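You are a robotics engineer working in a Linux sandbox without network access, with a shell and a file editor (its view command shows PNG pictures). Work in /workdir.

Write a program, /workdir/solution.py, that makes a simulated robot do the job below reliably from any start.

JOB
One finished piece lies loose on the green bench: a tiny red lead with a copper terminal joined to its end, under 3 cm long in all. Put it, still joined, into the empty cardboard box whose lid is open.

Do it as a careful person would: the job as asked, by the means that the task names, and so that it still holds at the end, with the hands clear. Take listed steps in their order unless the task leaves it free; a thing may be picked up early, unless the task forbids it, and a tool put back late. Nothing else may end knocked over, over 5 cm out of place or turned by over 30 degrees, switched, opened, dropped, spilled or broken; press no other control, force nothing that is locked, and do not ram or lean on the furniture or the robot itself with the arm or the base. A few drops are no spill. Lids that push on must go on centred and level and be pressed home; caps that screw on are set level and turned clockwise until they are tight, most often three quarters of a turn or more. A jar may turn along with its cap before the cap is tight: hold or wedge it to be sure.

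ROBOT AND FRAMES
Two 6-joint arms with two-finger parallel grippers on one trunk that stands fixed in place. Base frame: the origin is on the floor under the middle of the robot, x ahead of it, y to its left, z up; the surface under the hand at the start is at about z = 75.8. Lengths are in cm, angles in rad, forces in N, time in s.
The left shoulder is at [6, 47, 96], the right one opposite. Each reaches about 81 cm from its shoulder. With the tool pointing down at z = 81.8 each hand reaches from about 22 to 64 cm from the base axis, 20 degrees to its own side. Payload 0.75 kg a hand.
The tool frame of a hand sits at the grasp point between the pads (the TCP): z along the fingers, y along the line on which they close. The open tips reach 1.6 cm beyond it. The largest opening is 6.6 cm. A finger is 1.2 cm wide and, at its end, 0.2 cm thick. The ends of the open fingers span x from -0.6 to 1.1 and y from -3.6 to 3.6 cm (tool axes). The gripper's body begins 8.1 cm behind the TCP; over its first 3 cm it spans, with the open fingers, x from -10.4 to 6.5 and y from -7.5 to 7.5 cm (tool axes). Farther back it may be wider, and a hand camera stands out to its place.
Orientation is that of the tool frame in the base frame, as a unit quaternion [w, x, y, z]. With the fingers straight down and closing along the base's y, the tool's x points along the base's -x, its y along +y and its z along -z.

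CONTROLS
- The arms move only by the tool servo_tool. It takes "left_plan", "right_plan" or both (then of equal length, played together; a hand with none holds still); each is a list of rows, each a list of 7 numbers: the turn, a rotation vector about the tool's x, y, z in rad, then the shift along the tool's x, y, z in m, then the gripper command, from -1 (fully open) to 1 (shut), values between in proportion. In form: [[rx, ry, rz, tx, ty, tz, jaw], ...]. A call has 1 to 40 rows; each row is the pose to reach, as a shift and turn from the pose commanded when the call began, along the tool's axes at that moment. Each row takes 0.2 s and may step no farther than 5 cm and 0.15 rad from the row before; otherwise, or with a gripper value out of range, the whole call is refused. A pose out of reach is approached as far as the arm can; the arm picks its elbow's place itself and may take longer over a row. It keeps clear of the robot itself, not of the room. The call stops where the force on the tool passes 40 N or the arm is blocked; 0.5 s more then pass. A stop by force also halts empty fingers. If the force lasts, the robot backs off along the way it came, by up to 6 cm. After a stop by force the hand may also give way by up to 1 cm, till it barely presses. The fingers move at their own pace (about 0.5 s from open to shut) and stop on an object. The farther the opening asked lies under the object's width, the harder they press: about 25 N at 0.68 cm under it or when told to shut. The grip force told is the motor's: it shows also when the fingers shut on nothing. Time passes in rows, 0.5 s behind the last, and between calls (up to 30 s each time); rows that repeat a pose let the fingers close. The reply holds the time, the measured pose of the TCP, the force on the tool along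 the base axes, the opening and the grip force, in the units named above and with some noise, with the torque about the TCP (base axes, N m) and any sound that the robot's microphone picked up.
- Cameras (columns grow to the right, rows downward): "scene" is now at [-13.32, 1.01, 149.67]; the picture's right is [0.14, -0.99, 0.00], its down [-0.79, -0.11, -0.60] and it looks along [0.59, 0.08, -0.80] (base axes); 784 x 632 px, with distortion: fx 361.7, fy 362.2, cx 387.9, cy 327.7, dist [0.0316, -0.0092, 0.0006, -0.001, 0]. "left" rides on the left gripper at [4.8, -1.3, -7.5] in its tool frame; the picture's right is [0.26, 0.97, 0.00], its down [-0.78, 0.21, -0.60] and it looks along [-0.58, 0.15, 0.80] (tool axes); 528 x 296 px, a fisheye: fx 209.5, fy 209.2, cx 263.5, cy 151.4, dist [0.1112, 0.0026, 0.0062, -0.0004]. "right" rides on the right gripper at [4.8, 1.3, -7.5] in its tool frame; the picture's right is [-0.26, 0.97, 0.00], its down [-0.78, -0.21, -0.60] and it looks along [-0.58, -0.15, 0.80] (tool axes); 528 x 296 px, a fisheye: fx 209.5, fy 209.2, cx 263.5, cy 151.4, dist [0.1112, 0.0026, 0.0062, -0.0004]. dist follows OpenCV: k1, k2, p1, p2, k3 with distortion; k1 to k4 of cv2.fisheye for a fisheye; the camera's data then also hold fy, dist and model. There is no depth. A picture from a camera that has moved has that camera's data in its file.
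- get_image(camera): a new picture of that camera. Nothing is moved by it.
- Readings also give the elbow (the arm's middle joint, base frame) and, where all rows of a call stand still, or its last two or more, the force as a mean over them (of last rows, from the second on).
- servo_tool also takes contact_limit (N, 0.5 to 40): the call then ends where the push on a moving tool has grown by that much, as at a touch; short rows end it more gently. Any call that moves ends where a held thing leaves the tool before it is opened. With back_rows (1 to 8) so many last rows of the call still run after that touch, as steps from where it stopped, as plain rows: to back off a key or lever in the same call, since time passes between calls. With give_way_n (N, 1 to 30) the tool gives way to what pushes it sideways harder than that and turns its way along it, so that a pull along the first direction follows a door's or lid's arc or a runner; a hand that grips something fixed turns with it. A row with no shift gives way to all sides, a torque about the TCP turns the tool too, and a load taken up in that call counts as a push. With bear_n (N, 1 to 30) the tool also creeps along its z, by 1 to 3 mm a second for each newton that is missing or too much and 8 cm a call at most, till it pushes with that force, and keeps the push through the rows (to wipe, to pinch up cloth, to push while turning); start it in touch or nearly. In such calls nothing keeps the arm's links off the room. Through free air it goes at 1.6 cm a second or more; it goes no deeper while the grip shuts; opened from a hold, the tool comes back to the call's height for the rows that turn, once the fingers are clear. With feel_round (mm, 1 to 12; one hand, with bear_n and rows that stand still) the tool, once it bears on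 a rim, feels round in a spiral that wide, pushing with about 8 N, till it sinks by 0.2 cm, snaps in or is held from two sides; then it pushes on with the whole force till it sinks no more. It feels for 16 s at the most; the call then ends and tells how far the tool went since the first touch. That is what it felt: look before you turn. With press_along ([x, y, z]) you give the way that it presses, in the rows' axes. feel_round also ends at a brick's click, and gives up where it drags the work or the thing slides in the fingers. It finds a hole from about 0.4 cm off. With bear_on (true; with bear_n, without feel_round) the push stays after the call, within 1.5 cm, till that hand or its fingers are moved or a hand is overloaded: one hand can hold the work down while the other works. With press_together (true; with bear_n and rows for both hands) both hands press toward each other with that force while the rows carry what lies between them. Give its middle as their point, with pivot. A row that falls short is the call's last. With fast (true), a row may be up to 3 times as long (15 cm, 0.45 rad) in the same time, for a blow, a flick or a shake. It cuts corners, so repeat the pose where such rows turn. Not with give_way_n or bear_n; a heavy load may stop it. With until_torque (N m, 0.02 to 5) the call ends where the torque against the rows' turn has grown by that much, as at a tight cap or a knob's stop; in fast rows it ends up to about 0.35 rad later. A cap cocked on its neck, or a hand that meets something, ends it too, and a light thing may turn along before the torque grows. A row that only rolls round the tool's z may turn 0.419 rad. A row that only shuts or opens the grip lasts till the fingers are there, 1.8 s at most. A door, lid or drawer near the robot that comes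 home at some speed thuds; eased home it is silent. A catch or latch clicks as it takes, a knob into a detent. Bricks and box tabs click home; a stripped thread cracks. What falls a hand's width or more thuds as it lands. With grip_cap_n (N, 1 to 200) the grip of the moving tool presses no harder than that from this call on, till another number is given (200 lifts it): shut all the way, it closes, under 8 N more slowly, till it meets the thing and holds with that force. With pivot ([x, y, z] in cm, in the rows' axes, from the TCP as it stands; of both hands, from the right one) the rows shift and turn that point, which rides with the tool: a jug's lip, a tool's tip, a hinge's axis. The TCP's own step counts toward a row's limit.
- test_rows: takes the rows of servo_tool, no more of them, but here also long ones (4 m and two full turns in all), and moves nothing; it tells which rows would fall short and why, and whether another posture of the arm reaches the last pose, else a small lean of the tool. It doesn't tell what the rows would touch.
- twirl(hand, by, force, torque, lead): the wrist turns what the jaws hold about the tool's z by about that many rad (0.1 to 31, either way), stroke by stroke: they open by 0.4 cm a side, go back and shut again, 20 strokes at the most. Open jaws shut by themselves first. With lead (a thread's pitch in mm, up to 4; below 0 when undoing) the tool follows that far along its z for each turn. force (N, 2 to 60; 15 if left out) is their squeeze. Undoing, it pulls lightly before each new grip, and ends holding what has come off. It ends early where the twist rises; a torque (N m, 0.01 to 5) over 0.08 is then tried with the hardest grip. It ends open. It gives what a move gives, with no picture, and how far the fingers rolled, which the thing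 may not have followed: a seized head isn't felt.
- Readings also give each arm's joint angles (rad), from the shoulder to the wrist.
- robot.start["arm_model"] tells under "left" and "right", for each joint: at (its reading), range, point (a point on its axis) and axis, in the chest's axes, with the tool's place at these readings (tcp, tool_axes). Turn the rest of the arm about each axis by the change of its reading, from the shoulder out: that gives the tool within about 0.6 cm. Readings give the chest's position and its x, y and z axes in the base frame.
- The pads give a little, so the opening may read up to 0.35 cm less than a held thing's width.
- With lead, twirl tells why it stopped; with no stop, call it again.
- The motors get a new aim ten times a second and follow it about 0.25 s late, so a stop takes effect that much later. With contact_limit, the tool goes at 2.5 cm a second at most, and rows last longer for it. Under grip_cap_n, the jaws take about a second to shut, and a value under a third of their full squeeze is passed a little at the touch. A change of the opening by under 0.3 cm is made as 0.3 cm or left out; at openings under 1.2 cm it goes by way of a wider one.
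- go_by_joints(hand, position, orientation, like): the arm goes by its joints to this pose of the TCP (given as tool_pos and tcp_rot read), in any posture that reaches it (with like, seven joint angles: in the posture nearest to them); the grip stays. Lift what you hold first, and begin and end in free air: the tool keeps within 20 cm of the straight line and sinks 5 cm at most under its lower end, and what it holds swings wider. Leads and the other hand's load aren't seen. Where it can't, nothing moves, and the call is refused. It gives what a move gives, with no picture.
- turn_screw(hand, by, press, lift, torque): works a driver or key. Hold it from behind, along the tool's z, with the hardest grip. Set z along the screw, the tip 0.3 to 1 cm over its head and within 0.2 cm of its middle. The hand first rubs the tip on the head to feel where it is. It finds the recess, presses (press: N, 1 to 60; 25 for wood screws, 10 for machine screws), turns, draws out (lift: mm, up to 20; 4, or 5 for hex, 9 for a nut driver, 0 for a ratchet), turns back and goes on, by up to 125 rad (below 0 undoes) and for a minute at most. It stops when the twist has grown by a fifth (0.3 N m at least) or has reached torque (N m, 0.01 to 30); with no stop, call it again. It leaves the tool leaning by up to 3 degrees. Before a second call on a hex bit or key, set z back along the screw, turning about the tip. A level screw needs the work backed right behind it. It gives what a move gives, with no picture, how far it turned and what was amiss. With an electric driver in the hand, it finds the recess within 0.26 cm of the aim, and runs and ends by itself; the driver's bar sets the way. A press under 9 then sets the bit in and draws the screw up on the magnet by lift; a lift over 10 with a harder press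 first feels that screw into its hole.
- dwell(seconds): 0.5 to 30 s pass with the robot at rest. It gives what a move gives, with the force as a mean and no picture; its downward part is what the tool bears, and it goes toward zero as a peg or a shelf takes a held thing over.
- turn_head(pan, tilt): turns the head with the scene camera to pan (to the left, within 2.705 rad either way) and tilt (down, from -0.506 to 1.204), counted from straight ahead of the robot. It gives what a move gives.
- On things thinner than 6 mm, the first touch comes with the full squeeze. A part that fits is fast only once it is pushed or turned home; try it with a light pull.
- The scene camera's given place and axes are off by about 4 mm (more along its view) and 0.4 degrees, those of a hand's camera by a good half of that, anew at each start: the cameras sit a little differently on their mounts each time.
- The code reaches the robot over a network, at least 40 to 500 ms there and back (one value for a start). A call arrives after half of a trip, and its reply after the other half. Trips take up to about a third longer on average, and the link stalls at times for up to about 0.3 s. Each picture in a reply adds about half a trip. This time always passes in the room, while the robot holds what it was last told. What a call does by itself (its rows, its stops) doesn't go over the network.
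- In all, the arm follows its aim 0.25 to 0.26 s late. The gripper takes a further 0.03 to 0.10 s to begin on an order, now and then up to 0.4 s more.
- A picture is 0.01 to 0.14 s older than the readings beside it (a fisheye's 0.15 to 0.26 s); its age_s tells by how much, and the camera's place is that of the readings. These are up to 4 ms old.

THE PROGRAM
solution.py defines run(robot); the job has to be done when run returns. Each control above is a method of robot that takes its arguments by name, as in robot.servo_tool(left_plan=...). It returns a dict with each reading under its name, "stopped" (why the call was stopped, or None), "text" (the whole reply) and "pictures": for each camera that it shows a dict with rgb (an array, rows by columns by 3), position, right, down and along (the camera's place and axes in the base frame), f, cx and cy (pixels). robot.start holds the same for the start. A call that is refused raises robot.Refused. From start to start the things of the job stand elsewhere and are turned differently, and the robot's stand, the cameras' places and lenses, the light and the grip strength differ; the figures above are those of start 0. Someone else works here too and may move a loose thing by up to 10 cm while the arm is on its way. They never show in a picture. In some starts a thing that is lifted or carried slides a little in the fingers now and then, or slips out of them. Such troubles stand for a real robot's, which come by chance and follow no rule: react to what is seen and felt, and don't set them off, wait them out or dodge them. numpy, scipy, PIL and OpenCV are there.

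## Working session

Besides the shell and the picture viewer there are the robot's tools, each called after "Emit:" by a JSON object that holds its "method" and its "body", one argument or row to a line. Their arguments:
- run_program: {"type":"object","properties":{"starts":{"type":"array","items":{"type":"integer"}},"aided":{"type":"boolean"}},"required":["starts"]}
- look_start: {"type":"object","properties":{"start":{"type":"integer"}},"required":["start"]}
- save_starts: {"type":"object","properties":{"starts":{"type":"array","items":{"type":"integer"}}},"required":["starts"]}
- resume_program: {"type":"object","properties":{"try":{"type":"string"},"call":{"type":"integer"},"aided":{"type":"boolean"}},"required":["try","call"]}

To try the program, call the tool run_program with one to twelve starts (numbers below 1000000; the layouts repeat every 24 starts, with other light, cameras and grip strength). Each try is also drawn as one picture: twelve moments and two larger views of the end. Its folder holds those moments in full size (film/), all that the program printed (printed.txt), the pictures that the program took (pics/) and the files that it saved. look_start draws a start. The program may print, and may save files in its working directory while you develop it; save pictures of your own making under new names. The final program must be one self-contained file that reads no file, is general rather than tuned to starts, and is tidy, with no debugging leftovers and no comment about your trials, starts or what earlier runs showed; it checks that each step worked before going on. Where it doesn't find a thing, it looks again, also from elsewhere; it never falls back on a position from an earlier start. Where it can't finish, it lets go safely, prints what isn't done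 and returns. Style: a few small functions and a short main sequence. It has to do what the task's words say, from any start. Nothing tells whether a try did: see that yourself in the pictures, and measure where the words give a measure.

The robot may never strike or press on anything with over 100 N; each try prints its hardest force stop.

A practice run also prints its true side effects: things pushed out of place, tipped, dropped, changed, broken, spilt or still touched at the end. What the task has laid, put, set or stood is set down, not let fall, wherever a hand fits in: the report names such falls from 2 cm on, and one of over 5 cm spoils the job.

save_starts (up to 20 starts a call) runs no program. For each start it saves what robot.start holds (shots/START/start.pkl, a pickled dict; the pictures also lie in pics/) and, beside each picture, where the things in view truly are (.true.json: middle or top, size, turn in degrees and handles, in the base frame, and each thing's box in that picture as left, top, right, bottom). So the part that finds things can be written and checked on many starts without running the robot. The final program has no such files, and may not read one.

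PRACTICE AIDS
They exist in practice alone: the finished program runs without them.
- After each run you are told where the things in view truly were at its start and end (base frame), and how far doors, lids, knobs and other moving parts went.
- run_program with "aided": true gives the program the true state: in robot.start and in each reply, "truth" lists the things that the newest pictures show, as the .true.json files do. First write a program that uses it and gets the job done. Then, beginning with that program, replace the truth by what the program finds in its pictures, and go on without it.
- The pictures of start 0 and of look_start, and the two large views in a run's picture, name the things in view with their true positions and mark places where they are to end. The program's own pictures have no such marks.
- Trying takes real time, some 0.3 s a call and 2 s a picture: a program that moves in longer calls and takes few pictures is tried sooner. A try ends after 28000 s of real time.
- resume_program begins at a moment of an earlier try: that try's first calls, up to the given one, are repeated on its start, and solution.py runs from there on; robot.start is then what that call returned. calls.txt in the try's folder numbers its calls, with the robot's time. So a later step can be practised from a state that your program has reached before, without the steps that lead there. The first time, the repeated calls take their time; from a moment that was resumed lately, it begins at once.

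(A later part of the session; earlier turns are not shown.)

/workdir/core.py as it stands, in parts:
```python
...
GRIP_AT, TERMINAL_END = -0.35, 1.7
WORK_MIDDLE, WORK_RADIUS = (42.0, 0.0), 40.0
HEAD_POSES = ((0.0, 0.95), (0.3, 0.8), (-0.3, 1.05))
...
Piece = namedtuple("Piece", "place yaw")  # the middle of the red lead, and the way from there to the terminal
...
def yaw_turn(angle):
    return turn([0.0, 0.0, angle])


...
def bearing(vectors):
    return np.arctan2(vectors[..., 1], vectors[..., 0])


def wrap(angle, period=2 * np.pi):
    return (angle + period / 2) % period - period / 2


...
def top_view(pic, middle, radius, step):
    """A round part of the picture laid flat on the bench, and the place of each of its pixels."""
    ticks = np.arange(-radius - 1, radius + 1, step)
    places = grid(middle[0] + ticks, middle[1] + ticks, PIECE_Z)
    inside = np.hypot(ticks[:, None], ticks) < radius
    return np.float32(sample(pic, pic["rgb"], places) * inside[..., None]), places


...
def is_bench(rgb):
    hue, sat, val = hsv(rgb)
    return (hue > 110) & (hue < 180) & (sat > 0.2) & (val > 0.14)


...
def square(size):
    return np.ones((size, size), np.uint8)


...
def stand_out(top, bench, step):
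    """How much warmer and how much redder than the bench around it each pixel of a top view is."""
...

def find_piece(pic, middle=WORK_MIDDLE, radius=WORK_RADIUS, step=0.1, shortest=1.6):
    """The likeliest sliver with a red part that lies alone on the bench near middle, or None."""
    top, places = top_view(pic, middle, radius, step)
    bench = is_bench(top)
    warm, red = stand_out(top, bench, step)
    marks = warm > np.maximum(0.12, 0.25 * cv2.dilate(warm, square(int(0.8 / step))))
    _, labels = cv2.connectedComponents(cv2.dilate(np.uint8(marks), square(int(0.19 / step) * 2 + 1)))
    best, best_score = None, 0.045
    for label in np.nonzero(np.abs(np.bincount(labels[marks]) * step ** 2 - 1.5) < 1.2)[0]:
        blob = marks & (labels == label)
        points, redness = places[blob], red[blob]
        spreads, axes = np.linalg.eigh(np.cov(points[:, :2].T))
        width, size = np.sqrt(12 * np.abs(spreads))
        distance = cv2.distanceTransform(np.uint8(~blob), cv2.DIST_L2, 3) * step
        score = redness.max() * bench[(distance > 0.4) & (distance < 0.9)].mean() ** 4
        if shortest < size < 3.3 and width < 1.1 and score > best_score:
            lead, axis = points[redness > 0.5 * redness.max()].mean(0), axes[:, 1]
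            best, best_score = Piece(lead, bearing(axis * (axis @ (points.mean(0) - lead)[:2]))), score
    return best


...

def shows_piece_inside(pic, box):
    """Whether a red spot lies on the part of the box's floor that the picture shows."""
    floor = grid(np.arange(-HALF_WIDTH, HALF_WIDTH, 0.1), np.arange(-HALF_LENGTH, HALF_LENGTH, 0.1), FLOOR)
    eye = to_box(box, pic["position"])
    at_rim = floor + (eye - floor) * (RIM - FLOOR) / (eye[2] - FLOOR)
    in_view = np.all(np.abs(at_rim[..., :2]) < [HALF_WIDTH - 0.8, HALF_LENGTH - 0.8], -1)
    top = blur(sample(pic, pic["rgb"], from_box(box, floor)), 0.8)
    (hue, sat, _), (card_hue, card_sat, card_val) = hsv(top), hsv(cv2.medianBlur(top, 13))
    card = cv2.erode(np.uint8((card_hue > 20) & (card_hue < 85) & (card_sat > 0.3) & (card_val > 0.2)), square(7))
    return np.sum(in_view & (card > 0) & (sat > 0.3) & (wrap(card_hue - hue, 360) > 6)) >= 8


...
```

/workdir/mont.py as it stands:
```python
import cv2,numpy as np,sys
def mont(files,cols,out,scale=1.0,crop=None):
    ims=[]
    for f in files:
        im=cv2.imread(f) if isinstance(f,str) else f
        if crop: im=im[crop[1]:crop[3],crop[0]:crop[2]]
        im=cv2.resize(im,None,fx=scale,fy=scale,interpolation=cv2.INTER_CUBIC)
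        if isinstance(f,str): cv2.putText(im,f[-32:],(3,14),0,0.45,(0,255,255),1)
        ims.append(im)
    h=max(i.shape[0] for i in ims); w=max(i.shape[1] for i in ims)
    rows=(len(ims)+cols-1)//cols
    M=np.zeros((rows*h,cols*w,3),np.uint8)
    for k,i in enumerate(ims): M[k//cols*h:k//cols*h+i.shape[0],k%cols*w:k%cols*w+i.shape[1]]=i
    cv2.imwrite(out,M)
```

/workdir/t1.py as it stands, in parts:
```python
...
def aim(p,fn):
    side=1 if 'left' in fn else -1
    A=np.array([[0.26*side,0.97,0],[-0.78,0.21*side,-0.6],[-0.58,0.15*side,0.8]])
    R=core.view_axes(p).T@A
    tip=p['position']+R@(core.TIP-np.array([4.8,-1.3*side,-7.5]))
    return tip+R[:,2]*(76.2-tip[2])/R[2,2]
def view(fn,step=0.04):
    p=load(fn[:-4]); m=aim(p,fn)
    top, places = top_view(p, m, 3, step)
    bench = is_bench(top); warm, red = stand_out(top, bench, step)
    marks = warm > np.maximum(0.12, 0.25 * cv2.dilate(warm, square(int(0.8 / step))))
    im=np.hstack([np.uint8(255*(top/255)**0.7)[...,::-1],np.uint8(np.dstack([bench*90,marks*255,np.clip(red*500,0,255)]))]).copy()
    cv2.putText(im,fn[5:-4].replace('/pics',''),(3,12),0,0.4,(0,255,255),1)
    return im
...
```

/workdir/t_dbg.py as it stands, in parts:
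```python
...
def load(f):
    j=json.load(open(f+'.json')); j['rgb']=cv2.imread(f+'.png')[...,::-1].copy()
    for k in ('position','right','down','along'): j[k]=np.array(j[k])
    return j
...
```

View /workdir/v/a.png

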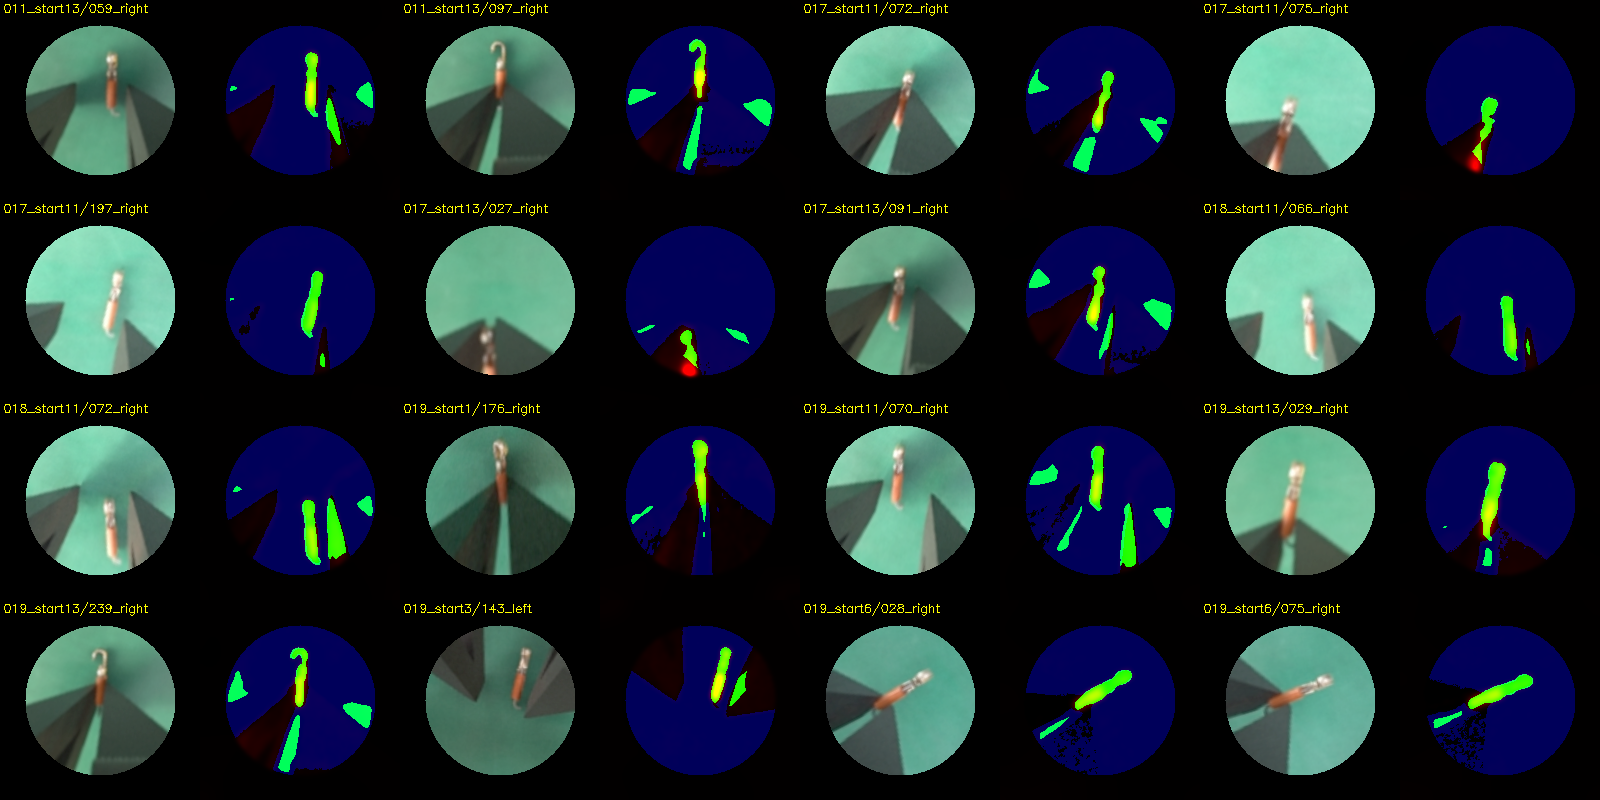

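```bash
cd /workdir && python - <<'EOF'
s=open('core.py').read()
def rep(a,b,n=1):
    global s
    assert s.count(a)==n,(s.count(a),a)
    s=s.replace(a,b)
old=s[s.index('def find_piece('):s.index('def shows_piece_inside')]
new='''def sliver(points):
    """Width, length and direction (either way round) of a patch of points."""
    spreads, axes = np.linalg.eigh(np.cov(points[:, :2].T))
    return *np.sqrt(12 * np.abs(spreads)), axes[:, 1]


def find_piece(pic, middle=WORK_MIDDLE, radius=WORK_RADIUS, step=0.1):
    """The likeliest sliver with a red part that lies alone on the bench near middle, or None."""
    top, places = top_view(pic, middle, radius, step)
    bench = is_bench(top)
    warm, red = stand_out(top, bench, step)
    blobs = np.uint8(warm > np.maximum(0.12, 0.3 * cv2.dilate(warm, square(int(0.8 / step)))))
    blobs = cv2.morphologyEx(blobs, cv2.MORPH_CLOSE, square(int(0.15 / step) * 2 + 1))
    _, labels, stats, _ = cv2.connectedComponentsWithStats(blobs)
    best, best_score = None, LEAST_RED
    for label in np.nonzero(np.abs(stats[:, cv2.CC_STAT_AREA] * step ** 2 - 1.5) < 1.2)[0]:
        blob = labels == label
        points, redness = places[blob], red[blob]
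        width, size, axis = sliver(points)
        distance = cv2.distanceTransform(np.uint8(~blob), cv2.DIST_L2, 3) * step
        score = redness.max() * bench[(distance > 0.4) & (distance < 0.9)].mean() ** 4
        if 1.4 < size < 3.3 and width < 1.1 and score > best_score:
            lead = points[redness > 0.5 * redness.max()].mean(0)
            best, best_score = Piece(lead, bearing(axis * (axis @ (points.mean(0) - lead)[:2]))), score
    return best


def follow_piece(pic, piece, step=0.04):
    """The piece by its red sleeve alone, for views in which the fingers crowd it. None if it has gone."""
    top, places = top_view(pic, piece.place, 2.5, step)
    _, red = stand_out(top, is_bench(top), step)
    _, labels = cv2.connectedComponents(np.uint8(red > 0.5 * red.max()))
    sleeve = places[labels == labels.flat[red.argmax()]]
    if red.max() < LEAST_RED or not 0.1 < len(sleeve) * step ** 2 < 1.0:
        return None
    return Piece(sleeve.mean(0), piece.yaw + wrap(bearing(sliver(sleeve)[2]) - piece.yaw, np.pi))


'''
rep(old,new)
rep('WORK_MIDDLE, WORK_RADIUS =','LEAST_RED = 0.045  # how much the sleeve must stand out from the bench\nWORK_MIDDLE, WORK_RADIUS =')
open('core.py','w').write(s)
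EOF
cat > t3.py <<'EOF'
import glob,sys,numpy as np,collections,pickle,json
from t_dbg import load
from t1 import aim
import core,core_v4
from multiprocessing import Pool
def one(x):
    fn,h=x
    p=load(fn[:-4]); m=aim(p,fn)
    a=core_v4.find_piece(p,m,7,0.04)
    pc=core.Piece(m,a.yaw if a else 0)
    b=core.follow_piece(p,pc)
    top, places = core.top_view(p, m, 2.5, 0.04); _, red = core.stand_out(top, core.is_bench(top), 0.04)
    _, labels = core.cv2.connectedComponents(np.uint8(red > 0.5 * red.max())); sl=places[labels == labels.flat[red.argmax()]]
    return fn,h,a,b,red.max(),len(sl)*0.0016,core.sliver(sl)[:2] if len(sl)>3 else (0,0)
if __name__=='__main__':
    fs=[(fn,h) for fn,h,*_ in pickle.load(open('/tmp/t3.pkl','rb')) if h<4.5]
    R=Pool(2).map(one,fs)
    pickle.dump([(fn,h,a and tuple(a),b and tuple(b),r,ar,sz) for fn,h,a,b,r,ar,sz in R],open('/tmp/t3b.pkl','wb'))
    C=collections.Counter((bool(a),bool(b)) for _,_,a,b,*_ in R); print(C)
    by=collections.defaultdict(list)
    for fn,h,a,b,r,ar,sz in R:
        if a and b:
            d=(b.place-a.place)@core.yaw_turn(a.yaw); by[fn.split('/')[1]].append((d[0],d[1],np.degrees(b.yaw-a.yaw),r,ar,*sz))
    np.set_printoptions(suppress=True,precision=2,linewidth=200)
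    for k,v in by.items(): v=np.array(v); print(k,len(v),'lo',np.percentile(v,3,axis=0),'hi',np.percentile(v,97,axis=0))
EOF
time python t3.py
```

```text
Counter({(True, True): 885, (False, True): 210, (False, False): 25, (True, False): 4})
007_start11 6 lo [-0.07 -0.01 -0.35  0.27  0.36  0.32  1.02] hi [0.01 0.   1.56 0.47 0.41 0.36 1.15]
007_start2 3 lo [-0.01 -0.   -1.43  0.48  0.38  0.36  1.  ] hi [-0.    0.01 -1.12  0.51  0.41  0.37  1.1 ]
007_start20 6 lo [-0.02 -0.   -4.47  0.49  0.31  0.34  0.89] hi [0.01 0.   2.3  0.65 0.39 0.39 0.99]
007_start3 3 lo [-0.01 -0.   -1.98  0.58  0.39  0.34  1.07] hi [0.   0.01 0.3  0.7  0.42 0.37 1.16]
007_start4 3 lo [-0.   -0.   -1.5   0.49  0.37  0.36  0.99] hi [0.01 0.   0.03 0.52 0.41 0.4  1.05]
007_start6 3 lo [ 0.    0.   -1.3   0.4   0.35  0.35  0.96] hi [0.01 0.   0.94 0.41 0.39 0.38 1.01]
008_start11 4 lo [-0.16 -0.01  1.01  0.27  0.38  0.32  1.08] hi [-0.01 -0.    1.95  0.55  0.49  0.34  1.57]
008_start20 3 lo [-0.02 -0.   -1.79  0.48  0.36  0.35  0.96] hi [-0.    0.    0.09  0.7   0.39  0.38  1.05]
008_start3 4 lo [-0.   -0.01 -1.73  0.62  0.34  0.34  0.95] hi [-0.    0.01  0.54  0.67  0.39  0.37  1.03]
011_start0 22 lo [-0.03 -0.01 -3.72  0.45  0.32  0.32  0.96] hi [0.01 0.   1.97 0.59 0.43 0.38 1.1 ]
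011_start12 30 lo [-0.35 -0.01 -5.84  0.36  0.29  0.32  0.87] hi [0.01 0.01 1.54 0.64 0.63 0.37 1.94]
011_start13 22 lo [-0.22 -0.01 -8.28  0.42  0.29  0.3   0.92] hi [0.01 0.01 0.51 0.7  0.48 0.41 1.15]
011_start2 22 lo [-0.01 -0.01 -2.55  0.42  0.36  0.33  1.01] hi [ 0.01  0.   -0.49  0.57  0.42  0.38  1.17]
011_start3 34 lo [-0.04 -0.   -3.48  0.44  0.25  0.32  0.73] hi [0.02 0.01 1.08 0.78 0.46 0.38 1.35]
011_start6 23 lo [-0.01 -0.   -2.87  0.36  0.31  0.32  0.94] hi [0.01 0.   1.41 0.53 0.48 0.41 1.18]
017_start1 36 lo [-0.02 -0.01 -5.47  0.43  0.35  0.34  0.98] hi [0.01 0.   1.   0.84 0.46 0.41 1.16]
017_start11 58 lo [-0.35 -0.02 -2.73  0.22  0.3   0.3   0.99] hi [0.02 0.   3.82 0.47 0.46 0.38 1.36]
017_start13 52 lo [-0.25 -0.   -2.52  0.36  0.36  0.34  0.99] hi [0.01 0.01 3.51 0.6  0.52 0.42 1.27]
017_start3 62 lo [-0.14 -0.   -4.63  0.26  0.26  0.3   0.74] hi [0.01 0.01 0.59 0.55 0.49 0.4  1.28]
017_start6 52 lo [-0.05 -0.   -4.44  0.29  0.24  0.29  0.92] hi [0.01 0.01 1.24 0.45 0.39 0.38 1.01]
018_start1 41 lo [-0.06 -0.01 -2.3   0.42  0.37  0.33  1.03] hi [0.01 0.01 0.84 0.8  0.48 0.4  1.22]
018_start11 31 lo [-0.12 -0.01 -0.79  0.22  0.26  0.32  0.73] hi [ 0.33  0.03 17.01  0.52  0.46  0.38  1.23]
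018_start13 52 lo [-0.11 -0.01 -3.12  0.42  0.36  0.33  0.97] hi [0.02 0.01 2.49 0.84 0.59 0.41 1.52]
018_start3 63 lo [-0.08 -0.   -4.3   0.11  0.25  0.27  0.88] hi [1.64 0.03 5.33 0.59 0.45 0.4  1.2 ]
018_start6 20 lo [-0.37 -0.   -6.56  0.17  0.27  0.27  0.95] hi [0.01 0.02 5.55 0.48 0.4  0.38 1.02]
019_start1 48 lo [-0.22 -0.01 -6.35  0.36  0.33  0.31  0.95] hi [0.01 0.01 0.27 0.58 0.77 0.4  2.33]
019_start11 34 lo [-0.06 -0.01 -4.22  0.22  0.33  0.31  1.  ] hi [0.01 0.   3.24 0.46 0.43 0.34 1.45]
019_start13 63 lo [-0.15 -0.01 -7.29  0.38  0.3   0.33  0.91] hi [0.02 0.01 0.55 0.73 0.68 0.45 1.52]
019_start3 48 lo [-0.01 -0.01 -4.45  0.59  0.34  0.33  0.99] hi [0.01 0.01 1.85 0.72 0.44 0.39 1.13]
019_start6 37 lo [-0.01 -0.   -6.79  0.33  0.32  0.32  0.92] hi [0.01 0.   2.91 0.44 0.52 0.41 1.28]
real	0m39.126s
user	1m6.133s
sys	0m11.125s
```

```bash
cd /workdir && cat > t4.py <<'EOF'
import pickle,numpy as np,core
from t1 import *
R=pickle.load(open('/tmp/t3b.pkl','rb'))
L=[]
for fn,h,a,b,r,ar,sz in R:
    odd = (not b) or sz[1]>1.45 or sz[1]<0.75 or (a and np.linalg.norm(a[0]-b[0])>0.2)
    if odd: L.append((fn,h,bool(a),bool(b),r,ar,sz))
print(len(L))
rng=np.random.default_rng(0)
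ims=[]
for i in sorted(rng.choice(len(L),28,replace=False)):
    fn,h,a,b,r,ar,sz=L[i]; im=view(fn); cv2.putText(im,'h%.1f %d%d r%.2f L%.2f'%(h,a,b,r,sz[1]),(3,195),0,0.4,(0,255,255),1); ims.append(im)
mont(ims,4,'v/a.png',1.0)
EOF
python t4.py
```

```text
164
```

View /workdir/v/a.png

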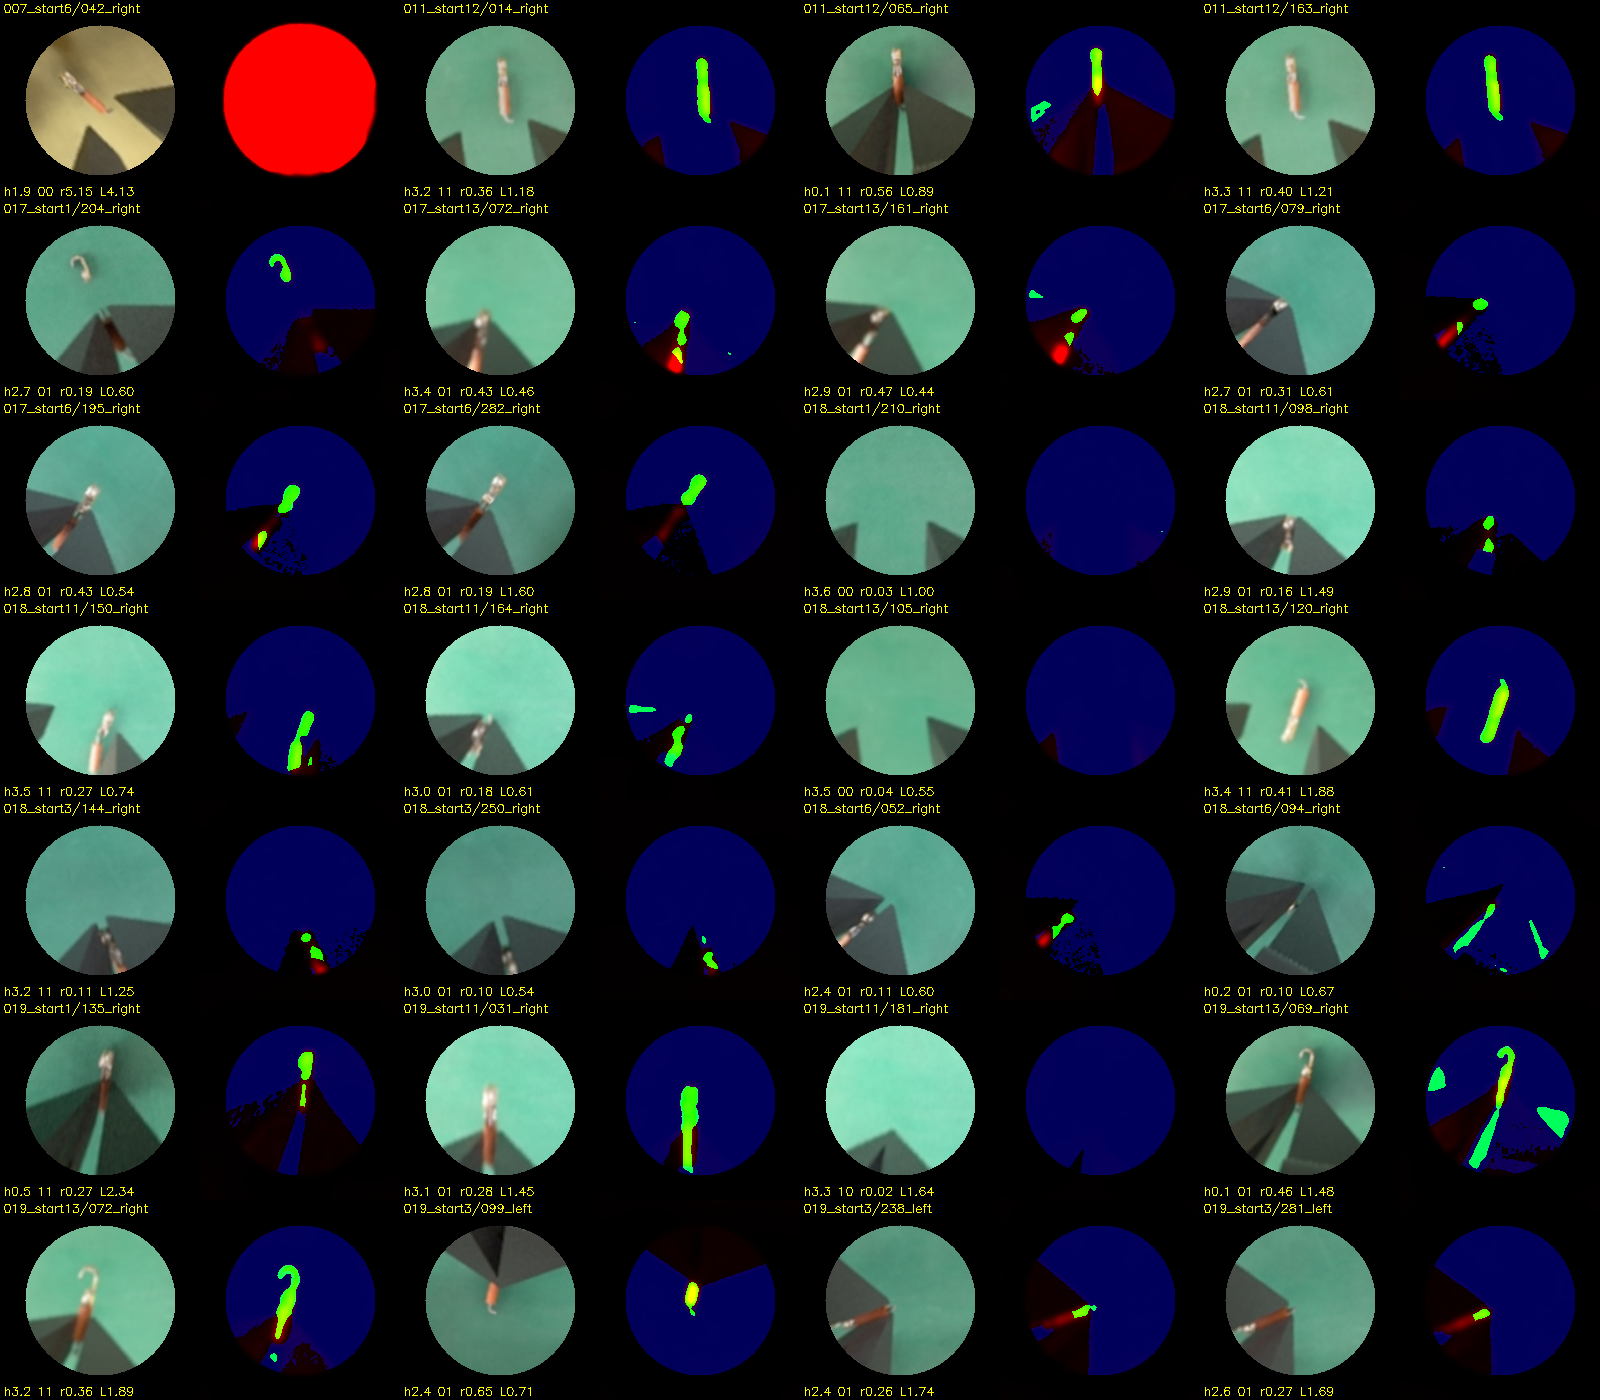

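```bash
cd /workdir && cat > t5.py <<'EOF'
import pickle,numpy as np,core,glob,cv2
from t1 import aim
from core import *
np.set_printoptions(suppress=True,precision=2,linewidth=220)
for run in sorted(glob.glob('runs/01[1789]_*')):
    L=pickle.load(open(run+'/log.pkl','rb')); out=[]
    for e in L:
        p=e[6][0]; m=aim(p,e[7])
        top, places = top_view(p, m, 2.5, 0.04); _, red = stand_out(top, is_bench(top), 0.04)
        row=[]
        for th in (0.5,0.6):
            _, labels = cv2.connectedComponents(np.uint8(red > th * red.max())); sl=places[labels == labels.flat[red.argmax()]]
            row.append(sliver(sl)[1])
        out.append(row+[red.max()])
    if out: out=np.array(out); print(run[5:],out[:,0],out[:,1].min().round(2),out[:,1].max().round(2),out[:,2].min().round(2))
EOF
python t5.py
```

```text
011_start0 [1.03 1.02 1.14] 0.95 1.05 0.53
011_start12 [1.1  1.08 1.05 1.01 2.04 1.01] 0.92 1.02 0.49
011_start13 [1.05 1.03 0.99 0.95 1.06] 0.84 0.98 0.51
011_start2 [1.13] 1.08 1.08 0.5
011_start3 [1.14 1.07 1.25 1.14] 1.0 1.07 0.53
011_start6 [1.04 1.01 1.1  1.01 0.95 1.03] 0.84 1.03 0.41
017_start1 [1.1  1.08 1.22 1.03 1.02 1.   1.03 0.95 1.01] 0.87 1.02 0.55
017_start11 [1.06 1.1  1.18 1.22 1.07 1.18 1.12 1.09 1.1  0.99 1.16 1.06] 0.91 1.1 0.35
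017_start13 [1.07 1.04 1.12 1.04 1.08 0.98 1.15 1.11 1.04 1.   0.97 1.03] 0.89 1.06 0.48
017_start3 [1.13 1.21 1.12 1.17 1.09 1.04 1.11 1.17 1.08 1.1  1.19 1.04] 0.97 1.1 0.37
017_start6 [0.94 1.   0.96 1.02 0.95 0.99 1.01 0.99 0.99 1.   0.96 0.94] 0.86 0.95 0.37
018_start1 [1.07 1.08 1.1  1.16 1.05 1.1  1.08 1.55 1.12] 0.98 1.08 0.5
018_start11 [1.17 1.09 1.18 1.13 1.15 1.12 1.12] 1.02 1.12 0.32
018_start13 [1.07 1.11 1.11 1.15 1.07 1.12 1.05 1.12 1.04 0.98] 0.93 1.06 0.52
018_start3 [1.12 1.14 1.11 1.12 1.08 1.08 1.04 1.19 1.05 1.13 1.11 1.06] 0.95 1.09 0.47
018_start6 [1.01 1.   1.   0.96 1.01] 0.9 0.94 0.43
019_start1 [1.1  1.05 1.08 1.31 1.13 0.94 0.95 1.24 1.06 0.9 ] 0.8 1.1 0.43
019_start11 [1.08 1.04 1.06 1.04 1.06 1.04 1.08 1.07 0.96] 0.89 1.0 0.41
019_start13 [1.02 1.04 1.12 1.31 1.02 1.1  1.09 1.08 1.04 1.08 1.05 1.03] 0.92 1.04 0.38
019_start3 [1.11 1.02 0.99 0.99 1.02 0.98 0.99 1.02 0.98 1.05 1.02 1.06] 0.88 1.02 0.61
019_start6 [1.01 0.95 0.99 0.92 1.03 1.  ] 0.84 0.96 0.38
```

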